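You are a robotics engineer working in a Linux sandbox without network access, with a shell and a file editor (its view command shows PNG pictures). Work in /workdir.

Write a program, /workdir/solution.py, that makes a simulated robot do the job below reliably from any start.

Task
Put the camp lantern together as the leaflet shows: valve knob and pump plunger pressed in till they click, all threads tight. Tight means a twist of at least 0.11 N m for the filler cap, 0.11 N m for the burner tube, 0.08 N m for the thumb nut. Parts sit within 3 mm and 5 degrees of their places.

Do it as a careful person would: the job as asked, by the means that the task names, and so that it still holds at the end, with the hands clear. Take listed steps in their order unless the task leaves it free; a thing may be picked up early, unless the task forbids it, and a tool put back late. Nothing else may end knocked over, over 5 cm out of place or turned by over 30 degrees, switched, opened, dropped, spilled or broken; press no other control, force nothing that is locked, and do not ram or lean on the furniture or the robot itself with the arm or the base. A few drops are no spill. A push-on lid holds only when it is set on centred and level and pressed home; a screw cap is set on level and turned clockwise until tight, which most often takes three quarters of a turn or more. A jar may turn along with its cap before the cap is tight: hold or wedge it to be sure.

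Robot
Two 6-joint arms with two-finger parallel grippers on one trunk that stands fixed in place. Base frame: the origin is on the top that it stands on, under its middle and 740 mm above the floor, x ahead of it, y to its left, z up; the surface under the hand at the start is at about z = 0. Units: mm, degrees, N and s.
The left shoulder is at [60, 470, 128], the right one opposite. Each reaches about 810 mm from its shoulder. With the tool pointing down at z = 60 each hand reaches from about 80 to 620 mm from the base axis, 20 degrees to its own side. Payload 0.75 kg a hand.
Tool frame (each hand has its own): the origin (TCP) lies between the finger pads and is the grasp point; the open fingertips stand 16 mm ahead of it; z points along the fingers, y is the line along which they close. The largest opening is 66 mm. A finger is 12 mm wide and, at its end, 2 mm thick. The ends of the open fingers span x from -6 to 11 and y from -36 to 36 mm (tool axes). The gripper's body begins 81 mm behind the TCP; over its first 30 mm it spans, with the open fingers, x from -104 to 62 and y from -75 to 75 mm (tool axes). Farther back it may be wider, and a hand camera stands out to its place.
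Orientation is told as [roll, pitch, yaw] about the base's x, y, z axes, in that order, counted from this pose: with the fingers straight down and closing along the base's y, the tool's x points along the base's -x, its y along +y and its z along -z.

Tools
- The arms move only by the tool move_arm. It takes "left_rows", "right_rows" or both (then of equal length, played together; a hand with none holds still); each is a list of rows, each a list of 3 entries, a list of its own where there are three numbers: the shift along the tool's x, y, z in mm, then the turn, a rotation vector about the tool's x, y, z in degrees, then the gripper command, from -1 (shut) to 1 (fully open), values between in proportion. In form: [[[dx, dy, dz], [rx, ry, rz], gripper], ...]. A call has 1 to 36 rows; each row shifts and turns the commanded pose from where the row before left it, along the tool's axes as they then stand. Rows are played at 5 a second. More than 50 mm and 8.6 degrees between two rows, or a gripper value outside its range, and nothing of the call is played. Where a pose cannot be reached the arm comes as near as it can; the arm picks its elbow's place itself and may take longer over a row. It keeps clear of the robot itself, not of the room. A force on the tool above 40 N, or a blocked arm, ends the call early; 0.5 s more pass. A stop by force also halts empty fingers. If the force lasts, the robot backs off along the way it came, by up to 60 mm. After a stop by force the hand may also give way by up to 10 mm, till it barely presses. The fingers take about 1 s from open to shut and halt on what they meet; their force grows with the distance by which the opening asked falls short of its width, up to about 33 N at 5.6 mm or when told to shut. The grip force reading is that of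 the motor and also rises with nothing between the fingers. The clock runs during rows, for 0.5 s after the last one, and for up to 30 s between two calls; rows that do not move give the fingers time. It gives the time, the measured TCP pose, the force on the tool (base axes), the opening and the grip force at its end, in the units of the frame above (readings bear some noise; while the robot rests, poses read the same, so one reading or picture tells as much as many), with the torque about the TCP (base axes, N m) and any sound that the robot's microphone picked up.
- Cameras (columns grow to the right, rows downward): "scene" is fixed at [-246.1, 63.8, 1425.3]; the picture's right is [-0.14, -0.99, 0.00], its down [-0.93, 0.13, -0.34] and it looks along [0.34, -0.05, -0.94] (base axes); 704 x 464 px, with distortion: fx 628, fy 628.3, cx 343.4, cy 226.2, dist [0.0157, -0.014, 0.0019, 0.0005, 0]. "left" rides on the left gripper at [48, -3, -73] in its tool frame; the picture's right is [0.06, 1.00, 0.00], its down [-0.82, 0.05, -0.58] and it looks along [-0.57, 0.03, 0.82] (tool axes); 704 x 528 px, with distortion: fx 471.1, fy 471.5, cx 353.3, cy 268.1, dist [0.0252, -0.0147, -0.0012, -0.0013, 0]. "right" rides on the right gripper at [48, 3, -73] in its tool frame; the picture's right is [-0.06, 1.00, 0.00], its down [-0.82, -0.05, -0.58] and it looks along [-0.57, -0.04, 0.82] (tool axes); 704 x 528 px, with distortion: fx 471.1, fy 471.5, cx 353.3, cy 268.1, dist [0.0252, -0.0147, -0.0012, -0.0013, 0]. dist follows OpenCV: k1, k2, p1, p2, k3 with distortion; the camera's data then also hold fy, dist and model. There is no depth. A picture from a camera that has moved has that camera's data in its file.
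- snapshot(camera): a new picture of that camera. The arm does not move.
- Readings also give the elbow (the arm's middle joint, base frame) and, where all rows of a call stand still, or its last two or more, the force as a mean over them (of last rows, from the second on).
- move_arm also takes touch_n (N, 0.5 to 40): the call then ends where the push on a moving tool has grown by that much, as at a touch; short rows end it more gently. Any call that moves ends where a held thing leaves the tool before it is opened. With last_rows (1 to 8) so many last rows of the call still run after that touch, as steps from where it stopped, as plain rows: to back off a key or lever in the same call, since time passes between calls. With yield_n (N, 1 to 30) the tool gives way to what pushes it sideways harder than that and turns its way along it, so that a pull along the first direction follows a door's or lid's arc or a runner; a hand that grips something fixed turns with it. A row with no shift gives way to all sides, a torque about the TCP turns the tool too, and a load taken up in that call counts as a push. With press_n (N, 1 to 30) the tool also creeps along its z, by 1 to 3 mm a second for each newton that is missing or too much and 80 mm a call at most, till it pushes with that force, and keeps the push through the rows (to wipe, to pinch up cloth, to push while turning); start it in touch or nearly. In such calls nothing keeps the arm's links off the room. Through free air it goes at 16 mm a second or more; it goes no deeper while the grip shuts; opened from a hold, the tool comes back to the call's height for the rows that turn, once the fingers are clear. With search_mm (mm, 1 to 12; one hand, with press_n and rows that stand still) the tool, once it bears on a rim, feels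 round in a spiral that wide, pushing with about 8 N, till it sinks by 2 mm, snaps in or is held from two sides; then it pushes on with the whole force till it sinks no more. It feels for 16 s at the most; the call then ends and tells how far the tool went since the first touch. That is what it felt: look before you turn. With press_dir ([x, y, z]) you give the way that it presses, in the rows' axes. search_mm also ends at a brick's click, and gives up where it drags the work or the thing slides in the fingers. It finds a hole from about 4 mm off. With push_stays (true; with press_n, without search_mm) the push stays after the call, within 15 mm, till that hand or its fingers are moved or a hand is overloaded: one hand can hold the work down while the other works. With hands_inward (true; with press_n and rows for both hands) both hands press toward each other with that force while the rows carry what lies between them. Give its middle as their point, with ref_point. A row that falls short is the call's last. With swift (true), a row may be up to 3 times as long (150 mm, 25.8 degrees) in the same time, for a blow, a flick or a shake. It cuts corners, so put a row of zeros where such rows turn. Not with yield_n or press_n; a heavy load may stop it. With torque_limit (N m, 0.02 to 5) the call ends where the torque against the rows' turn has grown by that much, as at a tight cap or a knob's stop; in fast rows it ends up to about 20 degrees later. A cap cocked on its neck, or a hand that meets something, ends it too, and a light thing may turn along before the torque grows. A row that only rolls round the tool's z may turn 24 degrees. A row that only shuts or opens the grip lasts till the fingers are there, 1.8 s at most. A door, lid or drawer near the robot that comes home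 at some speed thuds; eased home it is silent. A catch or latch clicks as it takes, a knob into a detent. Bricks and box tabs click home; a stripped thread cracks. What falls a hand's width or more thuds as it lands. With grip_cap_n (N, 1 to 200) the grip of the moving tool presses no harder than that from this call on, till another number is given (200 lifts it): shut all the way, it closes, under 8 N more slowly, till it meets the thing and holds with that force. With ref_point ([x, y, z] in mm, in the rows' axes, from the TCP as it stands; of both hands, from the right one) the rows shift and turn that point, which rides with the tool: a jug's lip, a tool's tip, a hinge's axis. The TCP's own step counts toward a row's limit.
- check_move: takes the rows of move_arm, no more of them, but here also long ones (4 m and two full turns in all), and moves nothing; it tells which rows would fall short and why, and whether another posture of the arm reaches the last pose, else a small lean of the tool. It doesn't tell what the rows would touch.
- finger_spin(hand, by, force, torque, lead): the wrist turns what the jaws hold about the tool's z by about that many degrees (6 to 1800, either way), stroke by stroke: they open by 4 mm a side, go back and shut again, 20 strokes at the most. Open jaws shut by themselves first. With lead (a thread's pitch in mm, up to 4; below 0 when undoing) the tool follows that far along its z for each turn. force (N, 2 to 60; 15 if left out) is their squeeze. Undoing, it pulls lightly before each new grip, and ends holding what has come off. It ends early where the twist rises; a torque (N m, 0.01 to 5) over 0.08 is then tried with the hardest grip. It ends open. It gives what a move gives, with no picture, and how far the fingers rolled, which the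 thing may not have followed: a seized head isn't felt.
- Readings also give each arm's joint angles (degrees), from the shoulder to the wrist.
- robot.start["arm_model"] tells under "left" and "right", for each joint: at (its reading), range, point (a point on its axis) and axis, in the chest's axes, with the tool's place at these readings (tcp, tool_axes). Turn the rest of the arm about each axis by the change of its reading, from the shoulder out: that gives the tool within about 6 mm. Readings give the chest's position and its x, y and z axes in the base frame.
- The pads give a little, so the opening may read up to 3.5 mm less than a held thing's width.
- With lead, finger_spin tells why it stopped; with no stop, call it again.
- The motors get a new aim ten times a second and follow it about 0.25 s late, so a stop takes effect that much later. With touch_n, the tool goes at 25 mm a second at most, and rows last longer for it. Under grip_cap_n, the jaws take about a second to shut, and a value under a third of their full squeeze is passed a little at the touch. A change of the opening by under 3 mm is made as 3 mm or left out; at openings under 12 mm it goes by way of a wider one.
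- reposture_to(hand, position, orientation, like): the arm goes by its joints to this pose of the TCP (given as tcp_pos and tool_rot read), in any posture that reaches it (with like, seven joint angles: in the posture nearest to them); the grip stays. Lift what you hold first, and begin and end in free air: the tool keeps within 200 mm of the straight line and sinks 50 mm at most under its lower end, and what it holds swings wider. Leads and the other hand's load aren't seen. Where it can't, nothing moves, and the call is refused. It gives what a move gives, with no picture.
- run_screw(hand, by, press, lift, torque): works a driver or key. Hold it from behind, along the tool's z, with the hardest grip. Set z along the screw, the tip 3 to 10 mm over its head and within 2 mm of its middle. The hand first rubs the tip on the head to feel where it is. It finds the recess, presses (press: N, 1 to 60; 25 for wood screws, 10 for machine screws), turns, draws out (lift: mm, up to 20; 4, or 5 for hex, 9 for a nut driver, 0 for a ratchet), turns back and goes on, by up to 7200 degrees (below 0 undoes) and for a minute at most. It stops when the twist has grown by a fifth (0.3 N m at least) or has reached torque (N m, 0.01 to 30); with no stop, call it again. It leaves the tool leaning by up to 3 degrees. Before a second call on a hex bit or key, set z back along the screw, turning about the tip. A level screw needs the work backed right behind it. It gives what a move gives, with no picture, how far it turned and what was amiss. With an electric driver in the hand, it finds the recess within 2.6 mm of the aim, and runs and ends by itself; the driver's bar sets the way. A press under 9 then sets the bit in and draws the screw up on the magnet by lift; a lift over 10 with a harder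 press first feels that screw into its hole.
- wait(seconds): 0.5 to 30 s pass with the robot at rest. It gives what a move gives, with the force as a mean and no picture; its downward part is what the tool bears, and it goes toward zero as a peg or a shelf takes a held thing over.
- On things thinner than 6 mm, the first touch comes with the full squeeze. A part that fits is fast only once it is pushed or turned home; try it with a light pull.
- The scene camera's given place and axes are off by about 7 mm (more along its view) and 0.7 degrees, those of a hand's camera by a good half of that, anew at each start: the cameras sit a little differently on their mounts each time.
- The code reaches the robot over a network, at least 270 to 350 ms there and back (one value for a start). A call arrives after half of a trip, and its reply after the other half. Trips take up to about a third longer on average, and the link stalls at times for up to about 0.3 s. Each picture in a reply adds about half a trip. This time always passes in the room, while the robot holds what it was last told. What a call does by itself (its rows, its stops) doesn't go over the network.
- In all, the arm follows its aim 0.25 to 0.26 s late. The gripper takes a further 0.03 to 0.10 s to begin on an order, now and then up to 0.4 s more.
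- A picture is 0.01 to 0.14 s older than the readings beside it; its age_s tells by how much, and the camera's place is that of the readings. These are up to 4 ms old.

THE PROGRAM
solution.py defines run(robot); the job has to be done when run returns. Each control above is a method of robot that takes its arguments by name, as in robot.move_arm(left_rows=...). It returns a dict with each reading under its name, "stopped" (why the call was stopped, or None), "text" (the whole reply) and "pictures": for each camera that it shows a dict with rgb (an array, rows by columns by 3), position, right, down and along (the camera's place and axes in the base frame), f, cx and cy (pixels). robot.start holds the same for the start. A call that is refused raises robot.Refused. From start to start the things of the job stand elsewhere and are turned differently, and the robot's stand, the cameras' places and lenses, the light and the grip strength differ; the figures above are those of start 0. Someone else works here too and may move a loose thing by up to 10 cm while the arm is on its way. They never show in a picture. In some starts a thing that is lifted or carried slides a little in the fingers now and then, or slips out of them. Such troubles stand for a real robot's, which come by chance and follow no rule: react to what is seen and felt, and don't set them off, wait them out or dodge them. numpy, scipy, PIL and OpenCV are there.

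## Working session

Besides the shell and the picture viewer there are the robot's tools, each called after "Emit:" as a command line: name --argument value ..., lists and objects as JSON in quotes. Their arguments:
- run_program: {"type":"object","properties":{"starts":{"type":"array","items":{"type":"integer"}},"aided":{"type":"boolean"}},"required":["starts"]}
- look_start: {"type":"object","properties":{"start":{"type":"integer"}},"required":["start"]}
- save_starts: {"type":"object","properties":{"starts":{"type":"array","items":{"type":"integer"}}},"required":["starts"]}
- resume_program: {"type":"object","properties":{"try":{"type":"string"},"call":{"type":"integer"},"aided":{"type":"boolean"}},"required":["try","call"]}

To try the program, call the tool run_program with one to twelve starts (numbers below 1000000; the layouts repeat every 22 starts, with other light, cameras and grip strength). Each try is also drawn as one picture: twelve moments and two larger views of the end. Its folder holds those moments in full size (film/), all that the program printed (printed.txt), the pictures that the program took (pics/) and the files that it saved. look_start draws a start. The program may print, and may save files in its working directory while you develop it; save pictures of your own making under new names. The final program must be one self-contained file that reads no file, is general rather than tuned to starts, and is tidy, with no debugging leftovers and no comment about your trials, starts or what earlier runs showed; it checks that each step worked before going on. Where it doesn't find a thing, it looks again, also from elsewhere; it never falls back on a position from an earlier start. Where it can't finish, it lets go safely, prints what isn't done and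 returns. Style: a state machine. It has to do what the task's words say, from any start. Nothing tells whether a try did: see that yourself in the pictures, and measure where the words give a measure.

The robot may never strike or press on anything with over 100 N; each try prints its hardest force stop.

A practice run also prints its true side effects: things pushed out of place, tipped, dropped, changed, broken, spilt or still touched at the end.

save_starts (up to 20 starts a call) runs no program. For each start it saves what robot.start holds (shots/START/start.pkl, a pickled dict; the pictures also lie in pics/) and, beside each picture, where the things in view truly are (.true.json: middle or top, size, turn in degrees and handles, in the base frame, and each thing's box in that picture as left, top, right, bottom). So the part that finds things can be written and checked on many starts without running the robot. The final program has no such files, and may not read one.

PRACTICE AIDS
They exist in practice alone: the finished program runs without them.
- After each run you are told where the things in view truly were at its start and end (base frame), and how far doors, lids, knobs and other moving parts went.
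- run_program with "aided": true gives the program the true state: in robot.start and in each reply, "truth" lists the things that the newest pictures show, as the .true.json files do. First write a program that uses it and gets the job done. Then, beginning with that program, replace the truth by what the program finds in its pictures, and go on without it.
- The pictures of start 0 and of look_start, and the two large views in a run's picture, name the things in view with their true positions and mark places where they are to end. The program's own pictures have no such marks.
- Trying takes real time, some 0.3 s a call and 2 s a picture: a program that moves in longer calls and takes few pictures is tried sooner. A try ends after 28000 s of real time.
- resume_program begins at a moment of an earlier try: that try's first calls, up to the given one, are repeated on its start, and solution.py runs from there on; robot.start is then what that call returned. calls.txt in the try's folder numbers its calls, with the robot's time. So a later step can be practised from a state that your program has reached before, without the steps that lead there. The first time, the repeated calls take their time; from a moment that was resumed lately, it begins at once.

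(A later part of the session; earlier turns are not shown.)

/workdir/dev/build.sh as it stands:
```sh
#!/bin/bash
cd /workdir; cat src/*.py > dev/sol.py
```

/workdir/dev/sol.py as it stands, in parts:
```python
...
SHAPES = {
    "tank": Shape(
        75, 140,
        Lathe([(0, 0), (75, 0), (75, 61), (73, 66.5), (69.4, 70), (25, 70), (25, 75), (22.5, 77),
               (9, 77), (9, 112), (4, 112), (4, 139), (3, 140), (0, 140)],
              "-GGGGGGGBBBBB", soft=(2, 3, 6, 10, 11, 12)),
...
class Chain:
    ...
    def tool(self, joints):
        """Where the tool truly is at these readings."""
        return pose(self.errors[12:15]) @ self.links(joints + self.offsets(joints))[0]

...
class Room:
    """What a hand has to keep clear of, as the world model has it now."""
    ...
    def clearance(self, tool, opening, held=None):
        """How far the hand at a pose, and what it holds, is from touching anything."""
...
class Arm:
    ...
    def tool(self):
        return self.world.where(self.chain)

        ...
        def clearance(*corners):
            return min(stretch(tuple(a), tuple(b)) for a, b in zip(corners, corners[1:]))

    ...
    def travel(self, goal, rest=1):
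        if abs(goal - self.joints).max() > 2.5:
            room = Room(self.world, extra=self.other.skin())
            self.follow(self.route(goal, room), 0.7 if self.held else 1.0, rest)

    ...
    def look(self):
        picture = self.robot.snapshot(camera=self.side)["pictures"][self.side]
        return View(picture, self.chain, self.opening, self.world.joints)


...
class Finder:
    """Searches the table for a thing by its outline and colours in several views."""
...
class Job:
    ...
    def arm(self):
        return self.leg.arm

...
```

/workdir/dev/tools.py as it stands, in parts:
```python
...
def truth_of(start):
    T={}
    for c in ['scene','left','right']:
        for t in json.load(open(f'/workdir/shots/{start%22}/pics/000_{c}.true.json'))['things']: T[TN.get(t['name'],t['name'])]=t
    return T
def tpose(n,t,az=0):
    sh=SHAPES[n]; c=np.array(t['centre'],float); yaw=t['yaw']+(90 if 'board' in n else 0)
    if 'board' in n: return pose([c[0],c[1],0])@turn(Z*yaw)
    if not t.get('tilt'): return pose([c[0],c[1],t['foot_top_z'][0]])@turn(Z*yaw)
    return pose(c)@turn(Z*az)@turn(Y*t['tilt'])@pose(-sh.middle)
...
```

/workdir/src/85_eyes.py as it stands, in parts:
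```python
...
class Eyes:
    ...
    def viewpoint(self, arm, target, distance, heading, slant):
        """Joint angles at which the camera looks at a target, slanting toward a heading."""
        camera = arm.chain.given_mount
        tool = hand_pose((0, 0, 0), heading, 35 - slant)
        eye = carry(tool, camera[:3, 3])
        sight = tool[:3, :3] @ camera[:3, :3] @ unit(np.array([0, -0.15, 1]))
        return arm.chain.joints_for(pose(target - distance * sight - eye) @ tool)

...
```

```bash
cd /workdir; cat src/84_find.py src/85_eyes.py src/90_job.py
```

```text
# ---------------------------------------------------------------------- searching

class Finder:
    """Searches the table for a thing by its outline and colours in several views."""

    TABLE = np.array([(x, y) for x in range(150, 571, 60) for y in range(-540, 421, 60)])
    FOUND = 0.42            # the least score of a thing that is taken as found
    ORIGIN = np.zeros(3)

    def __init__(self, world):
        self.world = world

    def postures(self, body):
        """The ways a thing may rest at the origin, in groups, the likeliest first."""
        shape = body.shape
        if shape.flat:
            return [[turn(Z * yaw) for yaw in (0, -6, 6)], [turn(Z * yaw) for yaw in range(12, 170, 6)]]
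        if body.name in ("tank", "plunger stand"):
            return [[pose()]]
        step = 10 if shape.height > 3 * shape.radius else 20
        lying = [lying_pose(shape, self.ORIGIN, heading) for heading in range(0, 360, step)]
        groups = [[pose()], lying, [upturned_pose(shape, self.ORIGIN)]]
        if shape.either_way:
            return [groups[0], lying[:len(lying) // 2]]
        return [groups[1], groups[0], groups[2]] if body.name == "pump plunger" else groups

    def tinted(self, view, shape, points):
        """Whether a view has all of a shape's telling colours about some points."""
        pixels = view.project(carry(inverse(self.world.camera(view)), points))
        (left, top), (right, bottom) = np.clip([pixels.min(0), pixels.max(0)], 0, view.size - 1).astype(int)
        return all((view.colours[letter].reshape(view.free.shape)[top:bottom + 1, left:right + 1] > 100).sum() > 20
                   for letter in set(shape.colours) - {"-"})

    def candidates(self, body, views, postures, tiles):
        """The best guess on each tile of the table, as (merit, pose), the best first."""
        world, shape = self.world, body.shape
        room = Room(world, without=[body])
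        step, blur = (6, 4.0) if shape.radius > 70 else (3, 1.8)
        shifts, found = grid(30, step), []
        side = round(np.sqrt(len(shifts)))
        taken = cKDTree(np.vstack([room.cloud[:, :2], [0, 0]]))
        box = np.array(list(itertools.product((-40, 40), (-40, 40), (0, min(shape.height, 2 * shape.radius)))))
        cameras = {view: inverse(world.camera(view)) for view in views}
        for tile in tiles:
            spots = np.c_[tile + shifts, room.floor(tile + shifts) * (not shape.flat)]
            anchor = spots[len(spots) // 2]
            shares = {view: view.shows(view.project(carry(back, anchor + postures[0][:3, 3] + thinned(shape.hull, 40))))
                      .mean() / norm(carry(back, anchor)) for view, back in cameras.items()}
            best = [view for view in sorted(views, key=shares.get, reverse=True)[:3] if shares[view] > 0]
            if not any(shape.flat or self.tinted(view, shape, anchor + box) for view in best):
                continue
            vacant = shape.flat | (taken.query(spots[:, :2])[0] > 0.5 * min(shape.radius, shape.height / 2))
            guesses = []
            for posture in postures:
                total = seen = 0
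                for view in best:
                    sketch = Sketch(view, shape, cameras[view] @ pose(anchor) @ posture)
                    moves = ((spots - anchor) @ cameras[view][:3, :3].T).astype(np.float32)[:, None]
                    score, share = sketch.judge(lambda points: view.project(
                        carry(sketch.seen_at, points).astype(np.float32) + moves), 70, blur)
                    score = score.astype(np.float32).reshape(side, side)
                    total = total + (0.5 * score + 0.5 * cv2.dilate(score, None)).ravel() * share
                    seen = seen + share
                merit = vacant * total / (seen + 0.3)
                guesses.append((merit.max(), pose(spots[merit.argmax()]) @ posture))
            found.append(max(guesses, key=lambda guess: guess[0]))
        return sorted(found, key=lambda guess: -guess[0])

    def variants(self, body, frame):
        """Poses to start a fit from, with their doubts: a thing may be perched on a board's edge."""
        shape, spot = body.shape, frame[:2, 3]
        if shape.flat or body.name == "tank":
            return [(frame, (5, 5, 0.05, 0.02, 0.02, 4))]
        if 50 < tilt_of(frame) < 130:
            return [(frame, (3, 3, 3, 5, 5, 6))]
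        for back, board in Room(self.world, without=[body]).boards:
            near = carry(back, np.c_[spot + [(0, 0), (1, 0), (0, 1)], np.zeros(3)])
            outside, *beside = board.rim_distance(near)
            if -5 < outside < shape.radius + 3:
                tilt = np.arctan2(board.height, shape.radius + max(outside, 0))
                lean = turn(np.cross(Z, unit(np.r_[np.subtract(beside, outside), 0])) * tilt / RAD)
                posture = pose(-np.r_[spot, 0]) @ frame
                posture[2, 3] = shape.height * (tilt_of(frame) > 90)
                return [(pose((*spot, height)) @ rotation @ posture, (3, 3, 1.5, 4, 4, 0)) for height, rotation in
                        ((0, pose()), (board.height, pose()), (shape.radius * np.sin(tilt), lean))]
        return [(frame, (3, 3, 0.3, 0.5, 0.5, 0))]

    def best_yaw(self, body, views):
        """Turn the tank till its neck, stem and pump hole agree with the views."""
        world, frame = self.world, self.world.where(body)
        views = [view for view in views if world.score([view], body)[1] > 0.5]
        scores = []
        for yaw in range(0, 360, 4):
            turned = frame @ turn(Z * yaw)
            scores.append(sum(np.multiply(*Sketch(view, FITTINGS, inverse(world.camera(view)) @ turned,
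                                                  spacing=3).judge(blur=1.8))[0] for view in views))
        world.put(body, frame @ turn(Z * 4 * np.argmax(scores)), (3, 3, 0.05, 0.02, 0.02, 3))

    def try_pose(self, body, views, frame, doubt):
        """Fit a thing from a starting pose; gives its score."""
        world = self.world
        world.put(body, frame, doubt)
        views = [view for view in views if world.score([view], body)[1] > 0.25]
        if body.name == "tank":
            for view in views:
                world.fit([view], [body], (10, 6, 4))
            self.best_yaw(body, views)
        if views:
            world.fit(views, [body])
        score, seen = world.score(views, body)
        return score * min(1, seen / 0.5)

    def find(self, body, views, near=None, alone=False):
        """Search everywhere, or within 130 mm of a spot; says whether the thing was found."""
        world, best = self.world, (self.FOUND, None)
        body.local = None
        before = world.save(), [view.slip for view in views]

        def rewind(state, slips):
            world.restore(state)
            for view, slip in zip(views, slips):
                view.slip = slip

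        tiles = self.TABLE if near is None else near[:2] + grid(120, 60)
        for postures in self.postures(body):
            guesses = sorted((guess for some in ([[view] for view in views] if alone else [views])
                              for guess in self.candidates(body, some, postures, tiles)[:3]), key=lambda guess: -guess[0])
            for merit, guess in guesses[:3]:
                if merit < 0.6 * max(best[0], guesses[0][0]):
                    break
                for frame, doubt in self.variants(body, guess):
                    order = sorted(views, key=lambda view: norm(carry(inverse(world.camera(view)), frame[:3, 3])[:2]))
                    score = self.try_pose(body, order[:6], frame, doubt)
                    log("   try", body.name, merit, score, world.middle(body), tilt_of(world.where(body)))
                    if score > best[0]:
                        best = score, (world.save(), [view.slip for view in views])
                    rewind(*before)
            if best[0] > self.FOUND + 0.15:
                break
        if best[1]:
            rewind(*best[1])
        return body.known


# ----------------------------------------------------------------------- looking

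class Eyes:
    """Keeps the world model true to the pictures."""

    def __init__(self, world, arms):
        self.world, self.arms = world, arms

    def viewpoint(self, arm, target, distance, heading, slant):
        """Joint angles at which the camera looks at a target, slanting toward a heading."""
        camera = arm.chain.given_mount
        tool = hand_pose((0, 0, 0), heading, 35 - slant)
        eye = carry(tool, camera[:3, 3])
        sight = tool[:3, :3] @ camera[:3, :3] @ unit(np.array([0, -0.15, 1]))
        return arm.chain.joints_for(pose(target - distance * sight - eye) @ tool)

    def refit(self, arm, body, doubt):
        view = arm.look()
        self.world.loosen(body, doubt)
        self.world.fit([view], [body] + self.landmarks(view, body))
        score = self.world.score([view], body)
        log("refit", body.name, score)
        keep(self.world, view)
        return score

    def landmarks(self, view, but):
        return [body for body in self.world.known() if body is not but and not body.held
                and self.world.score([view], body)[0] > 0.3]

    def confirm(self, arm, body):
        self.refit(arm, body, (1.5, 1.5, 0.3, 1, 1, 1))

    def check_held(self, arm, others=(), slid=1.0):
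        view, body = arm.look(), arm.held
        self.world.loosen(body, slid * np.array((1.5, 1.5, 1.5, 3, 3, 3)))
        for other in others[:1]:
            self.world.loosen(other, (0.5, 0.5, 0, 0, 0, 0.5))
        self.world.fit([view], [body] + list(others))
        log("held", step_of(inverse(body.local)), [self.world.score([view], each) for each in [body, *others[:1]]])
        keep(self.world, view)


# ----------------------------------------------------------------------- the job

SURE = 1.8


class Job:
    """The state machine. Each state is a method that returns the next state."""

    def __init__(self, robot):
        chains = [Chain(robot.start, side) for side in ("right", "left")]
        self.world = World(chains)
        self.arms = right, left = [Arm(robot, self.world, chain) for chain in chains]
        right.other, left.other = left, right
        self.planner, self.fitter = (Planner(self.world, self.arms, spare) for spare in (1, 0))
        self.eyes = Eyes(self.world, self.arms)
        self.tank = self.world["tank"]
        self.todo = [TANK] + LEAFLET
        self.leg = self.stance = None
        self.troubles = self.turned = 0

    @property
    def part(self):
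        return self.todo[0]

    @property
    def body(self):
        return self.world[self.part.name]

    @property
    def arm(self):
        return self.leg.arm

    def run(self, state):
        while state:
            try:
                state = state()
            except Trouble as trouble:
                print(f"{self.part.name}: {trouble}")
                self.troubles += 1
                state = self.recover if self.troubles < 8 else self.give_up

    # States.

    def survey(self):
        self.eyes.survey()
        return self.plan

    def plan(self):
        if not self.todo:
            return self.finish
        if not self.body.known:
            self.eyes.find(self.body)
        self.leg = self.planner.station() if self.part is TANK else self.planner.next_leg(self.part)
        if self.leg is None:
            return self.advance
        self.arm.other.travel(self.arm.other.park, rest=0)
        return self.approach

    def approach(self):
        """Hover over the part and make sure of where it is."""
        arm, body = self.arm, self.body
        before = self.world.where(body)
        arm.asked = arm.OPEN
        arm.travel(arm.joints_for(self.stance_at(before, self.leg.hold).backed))
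        self.eyes.confirm(arm, body)
        return self.pick if norm(self.world.where(body)[:3, 3] - before[:3, 3]) < 12 else self.plan

    def pick(self):
        arm, body = self.arm, self.body
        self.grasp()
        arm.slide(pose(Z * (14 if body is self.tank else 30)) @ arm.tool, 0.4)
        self.eyes.check_held(arm)
        if self.leg.onward:
            return self.hand_over
        return self.insert if self.leg.rest is None else self.set_down

    def hand_over(self):
        giver, body, first = self.arm, self.body, self.leg
        meeting = self.fitter.meeting(body, Leg(giver, self.present_hold(), 0), first.onward)
        if meeting is None:
            raise Trouble("it cannot be handed over as it is held")
        giver.travel(giver.joints_for(meeting.tool))
        self.eyes.check_held(giver)
        taker, self.leg = giver.other, first.onward
        taker.asked = taker.OPEN
        taker.travel(taker.joints_for(self.stance_at(self.world.where(body), self.leg.hold).backed))
        self.eyes.confirm(taker, body)
        self.grasp()
        giver.set_fingers(min(first.hold.opening + 8, giver.OPEN))
        giver.slide(giver.tool @ pose(-Z * 60))
        giver.travel(giver.park, rest=0)
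        self.eyes.check_held(taker)
        return self.insert

    def set_down(self):
        arm, body = self.arm, self.body
        self.stance = self.stance_at(self.leg.rest, self.present_hold())
        arm.travel(arm.joints_for(self.stance.raised))
        frame = self.stance.tool @ body.local
        self.eyes.check_held(arm)
        tool = frame @ inverse(body.local)
        arm.slide(pose(Z * 7) @ tool)
        arm.settle(pose(Z * 5) @ tool, within=1.5)
        arm.lower(Z * (tool[2, 3] - 4 - arm.tool[2, 3]))
        log("set down", step_of(inverse(frame) @ self.world.where(body)))
        self.release(None)
        return self.advance if body is self.tank else self.plan

    def insert(self):
        arm, body, part = self.arm, self.body, self.part
        hold = self.present_hold()
        self.stance = self.fitter.seating(arm, part, hold)
        if self.stance is None:
            raise Trouble("it cannot be brought to its place as it is held")
        arm.travel(arm.joints_for(self.stance.raised))
        spin = (self.stance.tool @ body.local)[:3, :3]

        def aim(height):
            return pose(self.planner.seat(part, height)[:3, 3], spin) @ inverse(body.local)

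        self.eyes.check_held(arm, self.planner.lantern())
        end, tip = self.planner.release_height(part, hold), body.local[:3, 3]
        start = max(part.gate, end) + 4
        if self.height() > start + 10:
            arm.settle(aim(self.height()), tip, 1.5)
            arm.slide(aim(start + 4))
        for attempt in range(5):
            for _ in range(3):
                arm.settle(aim(start), tip)
                self.eyes.check_held(arm, self.planner.lantern(), slid=0.2)
                log("aligned", self.offset())
                if norm(self.offset()[:2]) < 1.1:
                    break
            if end > part.gate:
                arm.slide(aim(end), 0.1)
                return self.leave
            arm.lower(Z * (part.gate - 9 - self.height()) - self.offset()[:3] * [0.5, 0.5, 0])
            log("lowered", self.offset())
            for _ in range(3):
                if self.height() > part.gate - 3:
                    arm.settle(aim(part.gate), tip, 0.3, tries=1)
                    log("nudged", self.offset())
            if self.height() > part.gate - 3 and attempt >= 2:
                log(arm.press(6, 2, search_mm=3)["text"][-200:])
            if self.height() < part.gate - 3:
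                break
            arm.ease()
            arm.slide(aim(start + 2), 0.2)
        else:
            raise Trouble("it does not go on")
        if part.gate - 9 > end - 4:
            arm.lower(Z * (end - (0 if part.twist else 4) - self.height()), 0.2)
        log("inserted", self.offset())
        return self.push_home if part.clicks else self.tighten if part.twist else self.leave

    def push_home(self):
        """Let go of the part and press on its top with the shut fingertips till it clicks."""
        arm, body = self.arm, self.body
        arm.heard = []
        self.release(self.tank)
        self.eyes.refit(arm, body, (0, 0, 0, 0, 0, 0))
        top = carry(self.world.where(body), Z * body.shape.height)
        tool = pose(top + Z * 20, (swing(arm.tool[:3, 2], -Z) @ arm.tool)[:3, :3])
        arm.slide(pose(Z * 6) @ tool)
        arm.set_fingers(0, 10)
        arm.settle(tool, within=1.2)
        for force in (10, 20, 30):
            arm.press(force, 2.4)
            log(force, arm.tool[:3, 3] - top, arm.heard)
            if arm.heard:
                break
        arm.press(1, 2)
        log(arm.tool[:3, 3] - top, arm.heard)
        arm.ease()
        arm.slide(pose(Z * 25) @ tool)
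        arm.set_fingers(arm.OPEN)
        return self.check

    def tighten(self):
        """Turn the part by one stroke of the wrist."""
        arm = self.arm
        if self.turned > 4400:
            raise Trouble("its thread does not get tight")
        if arm.joints[5] > 100:
            self.regrip()
        before = arm.joints[5]
        reply = arm.press(3, 0.2 + (150 - before) / 75, 150 - before, torque_limit=0.1)
        self.turned += max(arm.joints[5] - before, 30)
        log("stroke", self.turned, bool(reply["stopped"]), arm.twist, arm.drag, arm.heard)
        return self.snug if reply["stopped"] or arm.twist - np.median(arm.drag) > 0.05 else self.tighten

    def snug(self):
        """Go on in small steps and measure the twist; the fingers slip before the thread suffers."""
        arm, twists = self.arm, []
        while len(twists) < 14:
            if arm.joints[5] > 150:
                self.regrip()
            arm.press(3, 0.2, 10)
            twists.append(arm.twist - np.median(arm.drag))
            if len(twists) > 2 and (max(twists[-3:]) < 0.06 or sorted(twists)[-2] > SURE * self.part.twist):
                break
        self.turned += 10 * len(twists)
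        log("snug", twists, arm.heard)
        return self.leave if sorted(twists)[-2] > self.part.twist and max(twists[-3:]) > 0.06 else self.tighten

    def regrip(self):
        """Open the fingers, roll the wrist back and take hold of a threaded part anew."""
        arm, body, hold = self.arm, self.body, self.leg.hold
        arm.ease()
        self.world.loosen(self.tank, (3, 3, 0, 0, 0, 2))
        self.world.put(body, self.planner.seat(self.part, self.part.seat[2] + 2), (0.3, 0.3, 2, 0.5, 0.5, 0), self.tank)
        arm.set_fingers(hold.width + 8)
        arm.roll_to(-150)
        self.eyes.refit(arm, body, np.zeros(6))
        log("regrip", self.offset(), truth(body.name), truth("tank"))
        level = (swing(arm.tool[:3, 2], -Z) @ arm.tool)[:3, :3]
        arm.settle(pose(self.world.where(body)[:3, 3] + Z * hold.frame[2, 3], level), within=1.0)
        arm.set_fingers(0)
        self.world.put(body, self.world.where(body), (1, 1, 1, 1, 1, 1), arm.chain)

    def leave(self):
        self.release(self.tank)
        return self.check

    def check(self):
        arm, body = self.arm, self.body
        self.world.loosen(self.tank, (3, 3, 0, 0, 0, 2))
        self.world.put(body, self.planner.seat(self.part), (1, 1, 3, 2, 2, 0), self.tank)
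        self.eyes.refit(arm, body, (0, 0, 0, 0, 0, 0))
        log("checked", self.offset(), truth(body.name), truth("tank"))
        return self.advance

    def advance(self):
        self.todo.pop(0)
        self.troubles = self.turned = 0
        return self.plan

    def recover(self):
        return None

    def give_up(self):
        return None

    def finish(self):
        for arm in self.arms:
            arm.travel(arm.park)

    # Helpers.

    def stance_at(self, frame, hold, near=None):
        room = Room(self.world, without=[self.body], extra=self.arm.other.skin())
        rise = 0 if self.body.parent is self.arm.other.chain else 30
        for planner in (self.planner, self.fitter):
            stance = planner.stance(self.arm, self.body, frame, hold, room, rise, near=near)
            if stance:
                return stance
        raise Trouble("the hand has no room there")

    def grasp(self):
        arm, body, hold = self.arm, self.body, self.leg.hold
        stance = self.stance_at(self.world.where(body), hold, near=arm.tool)
        arm.asked = hold.opening
        arm.slide(stance.tool @ pose(-Z * 24), 0.8)
        arm.settle(stance.tool @ pose(-Z * 22), within=1.2)
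        arm.slide(stance.tool @ pose(-Z * 2), 0.3)
        arm.settle(stance.tool, within=0.8)
        arm.set_fingers(0, self.part.squeeze)
        log("gripped", arm.opening, step_of(inverse(stance.tool) @ arm.tool))
        if not hold.width - 4.5 < arm.opening < hold.width + 3:
            raise Trouble("the fingers did not close on it")
        self.world.put(body, self.world.where(body), (1, 1, 1, 2, 2, 2), arm.chain)

    def present_hold(self):
        return Hold(inverse(self.body.local), self.leg.hold.width)

    def offset(self):
        """The part's shift from its seat, and its tilt."""
        frame = self.world.where(self.body)
        return np.r_[frame[:3, 3] - self.planner.seat(self.part)[:3, 3], tilt_of(frame)]

    def height(self):
        return self.part.seat[2] + self.offset()[2]

    def release(self, parent):
        arm, body = self.arm, self.body
        arm.ease()
        self.world.put(body, self.world.where(body), (1.5, 1.5, 1.5, 2, 2, 2), parent)
        arm.set_fingers(self.leg.hold.opening)
        back = norm(self.stance.backed[:3, 3] - self.stance.tool[:3, 3])
        arm.slide(arm.tool @ pose(-Z * back), 0.6)
        arm.set_fingers(arm.OPEN)


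def run(robot):
    job = Job(robot)
    job.run(job.survey)
```

```bash
cd /workdir; cat dev/t9.py; cat dev/lg.sh; ls shots/5 shots/5/pics runs/020_start5 | head -40; cat dev/t5.py
```

```text
from tools import *
import sol
# coverage of a candidate tour
r=FakeRobot(5); ch=[Chain(r.start,s) for s in('right','left')]; w=World(ch); arms=[Arm(r,w,c) for c in ch]; E=Eyes(w,arms)
TOUR={'right':[(300,-110,10,15),(340,-30,55,35),(330,-60,85,35),(330,-250,80,25),(360,-380,40,25),(410,-360,0,28),(250,-350,0,5),(250,-180,35,8)],
'left':[(320,-20,-40,35),(320,-40,-80,40),(340,130,-80,28),(420,150,-35,30),(430,230,0,28),(300,290,-30,10),(230,190,0,5),(240,70,-40,12)]}
P=np.array([(x,y,20) for x in range(540,139,-20) for y in range(400,-561,-20)],float); cnt=np.zeros(len(P))
for a in arms:
    v=View(r.start['pictures'][a.side],a.chain,66.); last=a.joints
    for x,y,h,sl in TOUR[a.side]:
        q=E.viewpoint(a,np.array([x,y,20.]),320,h,sl)
        if q is None: print(a.side,x,y,'none'); continue
        T=a.chain.tool(q); low=min(carry(a.chain.tool(j),hand_corners(66))[:,2].min() for j in np.linspace(last,q,9)); last=q
        H=carry(T,hand_corners(66))
        print(a.side,x,y,q.round(),T[:3,3].round(),'low %.0f maxx %.0f miny %.0f'%(low,H[:,0].max(),H[:,1].min()))
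        c=carry(inverse(T@a.chain.mount),P); cnt+=v.shows(v.project(c))*(norm(c,axis=1)<430)
for row in cnt.reshape(21,-1): print(''.join('%d'%min(k,9) if k else '.' for k in row))
#!/bin/bash
# usage: lg.sh [run-prefix] [grep -v pattern]
cd /workdir; d=$(ls -d runs/${1}* | tail -1); grep -Ev "${2:- held | refit |== (approach|pick|leave|check|tighten|snug)}" $d/log.txt | cut -c1-${3:-170}
runs/020_start5:
calls.log
calls.txt
ck0129.pkl
ck0144.pkl
ck0145.pkl
ck0148.pkl
ck0157.pkl
ck0165.pkl
ck0168.pkl
ck0180.pkl
ck0189.pkl
ck0190.pkl
ck0200.pkl
ck0209.pkl
ck0225.pkl
ck0226.pkl
ck0229.pkl
ck0237.pkl
ck0265.pkl
ck0266.pkl
ck0269.pkl
ck0280.pkl
ck0290.pkl
ck0291.pkl
film
film.png
log.txt
o0133.jpg
o0145.jpg
o0148.jpg
o0157.jpg
o0159.jpg
o0168.jpg
o0180.jpg
o0182.jpg
o0185.jpg
o0194.jpg
o0204.jpg
o0215.jpg
from tools import *
LAST=int(sys.argv[1])
for st in map(int,sys.argv[2:]):
    w,arms,T=true_world(st); P=Planner(w,arms,1); F=Planner(w,arms,0); t0=time.time(); out=[]
    tank=w['tank']; sh=arms[0].chain.shoulder[:2]; r=norm(w.middle(tank)[:2]-sh); leg=P.station()
    if leg: out.append('tank %d->%d %s'%(r,norm(leg.rest[:2,3]-sh),leg.arm.side[0]+'%.0f'%leg.cost)); w.put(tank,leg.rest,[1]*6)
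    for i,part in enumerate(LEAFLET[:LAST]):
        b=w[part.name]; o=part.name.split()[1][:4]+':'
        if not b.known: out.append(o+'?'); continue
        for k in range(6):
            leg=P.next_leg(part) or P.clearing(part,LEAFLET[i+1:])
            if not leg: o+='~'; leg=F.next_leg(part) or F.clearing(part,LEAFLET[i+1:])
            if not leg: o+='FAIL'; break
            lean=round(np.arctan2(-leg.hold.frame[0,2],-leg.hold.frame[2,2])/RAD)
            if leg.part is not part: o+='[%s]'%leg.part.name.split()[1]
            o+='%s%s(%.0f)'%(leg.arm.side[0],'%+d'%lean if lean else '',leg.cost)
            if leg.onward: o+='=>'+leg.onward.arm.side[0]+'@%d'%(leg.hold.frame@[0,0,7,1])[2]
            if leg.rest is None: break
            o+='>'; w.put(w[leg.part.name],leg.rest,[1]*6)
        w.put(b,P.seat(part),[1]*6,tank); out.append(o)
    print(st,'%.0fs'%(time.time()-t0),' '.join(out),flush=True)
```

View /workdir/start0/pics/000_scene.png

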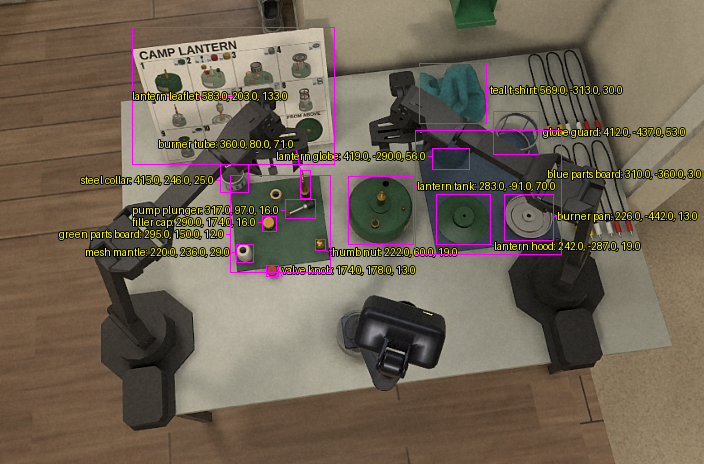

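```bash
cd /workdir/dev; ./build.sh; cat > z.py <<'E'
from tools import *
for st in range(24):
    T=truth_of(st) if st<22 else None
    if T is None: break
    print(st,[(n[:14],[int(x) for x in t['centre']],[int(x) for x in t['size']]) for n,t in T.items() if n not in SHAPES], [n for n in SHAPES if n not in T and n!='plunger stand'])
E
python z.py; python t9.py
```

```text
right 300 -110 [ 52.  25.  52.  15. 117.  48.] [ 283. -106.  252.] low 228 maxx 454 miny -181
right 340 -30 [59. 14. 71. -0. 95.  4.] [ 280. -104.  233.] low 217 maxx 380 miny -172
right 330 -60 [ 51.   9.  77.   0.  93. -34.] [ 315. -154.  233.] low 217 maxx 393 miny -217
right 330 -250 [ 38.  -6.  94.  -7.  99. -43.] [ 314. -304.  246.] low 217 maxx 397 miny -355
right 360 -380 [ 16. -13. 101.  -4. 101. -24.] [ 313. -411.  246.] low 229 maxx 449 miny -480
right 410 -360 [21. -6. 95.  3. 98. 21.] [ 342. -353.  243.] low 226 maxx 481 miny -429
right 250 -350 [ 22.  -4.  95.  12. 116.  25.] [ 274. -343.  252.] low 225 maxx 458 miny -419
right 250 -180 none
left 320 -20 [ 67.  24.  56.  -0. 100.  27.] [244.  36. 233.] low 217 maxx 360 miny -70
left 320 -40 [ 59.  18.  67.   2.  91. -21.] [295.  70. 224.] low 207 maxx 374 miny -45
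left 340 130 [ 48.   8.  77.  -4. 101. -32.] [323. 196. 243.] low 207 maxx 405 miny 53
left 420 150 [ 43.  13.  71.   1. 101.   8.] [355. 189. 241.] low 224 maxx 486 miny 81
left 430 230 [ 37.  10.  75.   4. 101.  38.] [362. 224. 243.] low 224 maxx 501 miny 148
left 300 290 [ 36.   6.  82.   3. 117.   7.] [301. 283. 253.] low 226 maxx 473 miny 162
left 230 190 [ 44.  10.  78.  22. 113.  49.] [255. 184. 252.] low 232 maxx 439 miny 108
left 240 70 none
.11332222233322211112111222121.111333222221111...
..13332234432222112643112222311222233332221111..1
..1333433444322113566432223443123223333332111..11
...333333444433156666542244545234334433332111..11
..12333444455537877875443555455343344444333211211
..33444555555646887886644566565533344444333212211
1133444555556666899877666567655534444444333222111
1123444555556778899866676667886534444444333322222
1123344455566778998766676666886444444443333332222
1122333455566778976666676666776444444443333332222
2222333345567778876666776666755544445543333322221
2222333344546656666666776666655334555543333322111
111112222333555666666787666654323334553333332111.
11111222233323466666677766654332233344222221.....
1111112223322225566776676644433223444422221......
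1111112223222223356566676445544234444322211..1111
1222112222332212224676555555444334444222111111111
1112222222333333345455444434432233333211111111111
1111122222333332334445433223222123333111111111111
1111111222333333222333132223211122232111111111111
1111111112233322112332122221111222222111111111111Traceback (most recent call last):
  File "/workdir/dev/z.py", line 5, in <module>
    print(st,[(n[:14],[int(x) for x in t['centre']],[int(x) for x in t['size']]) for n,t in T.items() if n not in SHAPES], [n for n in SHAPES if n not in T and n!='plunger stand'])
                                                                     ~^^^^^^^^
KeyError: 'size'
```

```bash
cd /workdir/dev; cat > z.py <<'E'
from tools import *
print(truth_of(0)['lantern leaflet'])
for st in range(22):
    T=truth_of(st)
    print(st,' '.join('%s%s'%(n[-9:],str([int(x) for x in t['centre'][:2]]+[int(t['foot_top_z'][1])]).replace(' ','')) for n,t in T.items() if n not in SHAPES), [n for n in SHAPES if n not in T and n!='plunger stand'] or '')
E
python z.py
```

```text
{'name': 'lantern leaflet', 'centre': [583.0, 203.0, 133.0], 'size': [420.0, 193.0, 265.0], 'yaw': -90.0, 'tilt': 0, 'foot_top_z': [0.0, 265.0], 'box': [528, 293, 712, 535]}Traceback (most recent call last):
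  File "/workdir/dev/z.py", line 5, in <module>
    print(st,' '.join('%s%s'%(n[-9:],str([int(x) for x in t['centre'][:2]]+[int(t['foot_top_z'][1])]).replace(' ','')) for n,t in T.items() if n not in SHAPES), [n for n in SHAPES if n not in T and n!='plunger stand'] or '')
             ~~~~~~~~^^^^^^^^^^^^^^^^^^^^^^^^^^^^^^^^^^^^^^^^^^^^^^^^^^^^^^^^^^^^^^^^^^^^^^^^^^^^^^^^^^^^^^^^^^^^^^^^^^^^^^^^^^^^^^^^^^^^^^^^^^^^^^^^^^^^^^^^^^
  File "/workdir/dev/z.py", line 5, in <genexpr>
    print(st,' '.join('%s%s'%(n[-9:],str([int(x) for x in t['centre'][:2]]+[int(t['foot_top_z'][1])]).replace(' ','')) for n,t in T.items() if n not in SHAPES), [n for n in SHAPES if n not in T and n!='plunger stand'] or '')
                                                                                ~^^^^^^^^^^^^^^
KeyError: 'foot_top_z'
```

```bash
cd /workdir/dev; cat > z.py <<'E'
from tools import *
for st in range(22):
    T=truth_of(st)
    print(st,' '.join('%s%s'%(n[-7:],str([int(x) for x in t.get('centre',[0,0])[:2]]+[int(t.get('foot_top_z',[0,-1])[1])]).replace(' ','')) for n,t in T.items() if n not in SHAPES), [n for n in SHAPES if n not in T and n!='plunger stand'] or '')
print([t for t in truth_of(0).values() if 'size' not in t])
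E
python z.py
```

```text
0 leaflet[583,203,265] t-shirt[569,-313,-1] 
1 leaflet[581,210,265] t-shirt[569,-313,-1] 
2 leaflet[629,172,265] t-shirt[619,-313,-1] 
3 leaflet[575,215,265] t-shirt[569,-312,-1] 
4 leaflet[625,315,265] t-shirt[619,-213,-1] 
5 leaflet[629,213,265] t-shirt[619,-313,-1] 
6 leaflet[625,215,265] t-shirt[619,-313,-1] 
7 t-shirt[619,-312,-1] leaflet[620,195,265] 
8 leaflet[627,141,265] t-shirt[619,-313,-1] 
9 leaflet[625,215,265] t-shirt[619,-313,-1] 
10 leaflet[624,208,265] t-shirt[619,-313,-1] 
11 t-shirt[619,-312,-1] leaflet[631,171,265] 
12 leaflet[628,153,265] t-shirt[619,-313,-1] 
13 leaflet[625,215,265] t-shirt[619,-313,-1] 
14 leaflet[627,212,265] t-shirt[619,-313,-1] 
15 leaflet[623,215,265] t-shirt[619,-313,-1] 
16 leaflet[629,216,265] t-shirt[619,-312,-1] 
17 leaflet[630,95,265] t-shirt[619,-312,-1] ['valve knob', 'filler cap']
18 leaflet[629,90,265] t-shirt[619,-312,-1] 
19 leaflet[632,195,265] t-shirt[619,-312,-1] 
20 leaflet[615,195,265] t-shirt[619,-313,-1] 
21 t-shirt[619,-213,-1] leaflet[625,315,265] 
[{'name': 'teal t-shirt', 'centre': [569.0, -313.0, 30.0], 'corners': [[657.0, -258.0, 14.0], [487.0, -249.0, 1.0], [490.0, -374.0, 11.0], [628.0, -385.0, 3.0]], 'top_z': 99.0, 'own_corners': [[577.0, -351.0, 4.0], [522.0, -338.0, 1.0], [565.0, -250.0, 1.0], [635.0, -375.0, 1.0]], 'lies_open': 0.2, 'neck': [611.0, -315.0, 3.0], 'box': [89, 243, 298, 433]}]
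```

```bash
cd /workdir/dev; sed -i "s/,(250,-180,35,8)\]/,(240,-220,75,25)]/; s/,(240,70,-40,12)\]/,(220,190,-80,25),(230,40,-75,32)]/" t9.py; python t9.py
```

```text
right 300 -110 [ 52.  25.  52.  15. 117.  48.] [ 283. -106.  252.] low 228 maxx 454 miny -181
right 340 -30 [59. 14. 71. -0. 95.  4.] [ 280. -104.  233.] low 217 maxx 380 miny -172
right 330 -60 [ 51.   9.  77.   0.  93. -34.] [ 315. -154.  233.] low 217 maxx 393 miny -217
right 330 -250 [ 38.  -6.  94.  -7.  99. -43.] [ 314. -304.  246.] low 217 maxx 397 miny -355
right 360 -380 [ 16. -13. 101.  -4. 101. -24.] [ 313. -411.  246.] low 229 maxx 449 miny -480
right 410 -360 [21. -6. 95.  3. 98. 21.] [ 342. -353.  243.] low 226 maxx 481 miny -429
right 250 -350 [ 22.  -4.  95.  12. 116.  25.] [ 274. -343.  252.] low 225 maxx 458 miny -419
right 240 -220 [ 54. -14. 102.  -4. 101. -21.] [ 219. -273.  246.] low 226 maxx 305 miny -324
left 320 -20 [ 67.  24.  56.  -0. 100.  27.] [244.  36. 233.] low 217 maxx 360 miny -70
left 320 -40 [ 59.  18.  67.   2.  91. -21.] [295.  70. 224.] low 207 maxx 374 miny -45
left 340 130 [ 48.   8.  77.  -4. 101. -32.] [323. 196. 243.] low 207 maxx 405 miny 53
left 420 150 [ 43.  13.  71.   1. 101.   8.] [355. 189. 241.] low 224 maxx 486 miny 81
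left 430 230 [ 37.  10.  75.   4. 101.  38.] [362. 224. 243.] low 224 maxx 501 miny 148
left 300 290 [ 36.   6.  82.   3. 117.   7.] [301. 283. 253.] low 226 maxx 473 miny 162
left 230 190 [ 44.  10.  78.  22. 113.  49.] [255. 184. 252.] low 232 maxx 439 miny 108
left 220 190 [ 60. -11. 100.  -3. 101. -21.] [205. 244. 246.] low 228 maxx 288 miny 94
left 230 40 [68.  6. 81. -0. 96. -7.] [203. 119. 238.] low 221 maxx 286 miny -15
.11332222233322211112111222121.111333222221111...
..13332234432222112643112222311222233332221111..1
..1333433444322113566432223443123223333332111..11
...333333444433156666542244545234334433332111..11
..12333445455538877875443555455343444444333211211
..33444566555657887886644576565533455444333212211
1133445666556777899877666678655534555544333222111
1123555665557889999866787778986534555555333322222
1124455565577889999777798777996444555554333332222
1122444565677999987777798877887444555553333332222
2222444455579999988877998877866644556653333322221
2222444455668878888877998887766445666653333322111
111123333445777888888999888765434445663333332111.
11112333344445688888899988865443344455222221.....
1111123334434447788998898866544334555522221......
1111123334334445578788898667655345555322211..1111
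1222123333443434446899777777555445555222111111111
1112233333444555567678666656543344444211111111111
1111123333444554556668655445333234443111111111111
1111112333444455444556354445322233342111111111111
1111112223344444334554344443212333332111111111111
```

```bash
cd /workdir; python - <<'E'
import re
p='src/85_eyes.py'; s=open(p).read()
s=s.replace('''    def __init__(self, world, arms):
        self.world, self.arms = world, arms
''','''    # Where each camera looks to see the whole work area: x, y, heading, slant from the vertical.
    TOURS = {"right": [(300, -110, 10, 15), (340, -30, 55, 35), (330, -60, 85, 35), (240, -220, 75, 25),
                       (330, -250, 80, 25), (360, -380, 40, 25), (410, -360, 0, 28), (250, -350, 0, 5)],
             "left": [(300, 290, -30, 10), (230, 190, 0, 5), (430, 230, 0, 28), (420, 150, -35, 30),
                      (340, 130, -80, 28), (220, 190, -80, 25), (230, 40, -75, 32), (320, -40, -80, 40),
                      (320, -20, -40, 35)]}

    def __init__(self, world, arms):
        self.world, self.arms, self.finder = world, arms, Finder(world)

    def tour(self, arm, stops):
        """Pictures from those of some stops that the hand can get to."""
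        arm.other.travel(arm.other.park, rest=0)
        views = []
        for x, y, heading, slant in stops:
            joints = self.viewpoint(arm, np.array([x, y, 20.0]), 320, heading, slant)
            if joints is not None and Room(self.world).clearance(arm.chain.tool(joints), arm.opening) > 20:
                arm.travel(joints, rest=2)
                views.append(arm.look())
        return views

    def survey(self):
        views = {arm: self.tour(arm, self.TOURS[arm.side]) for arm in self.arms}
''')
open(p,'w').write(s)
E
dev/build.sh; cat > dev/cfg.py <<'E'
hook={'plan':lambda job,sol:'stop'}
E
```

```text
(no output)
```

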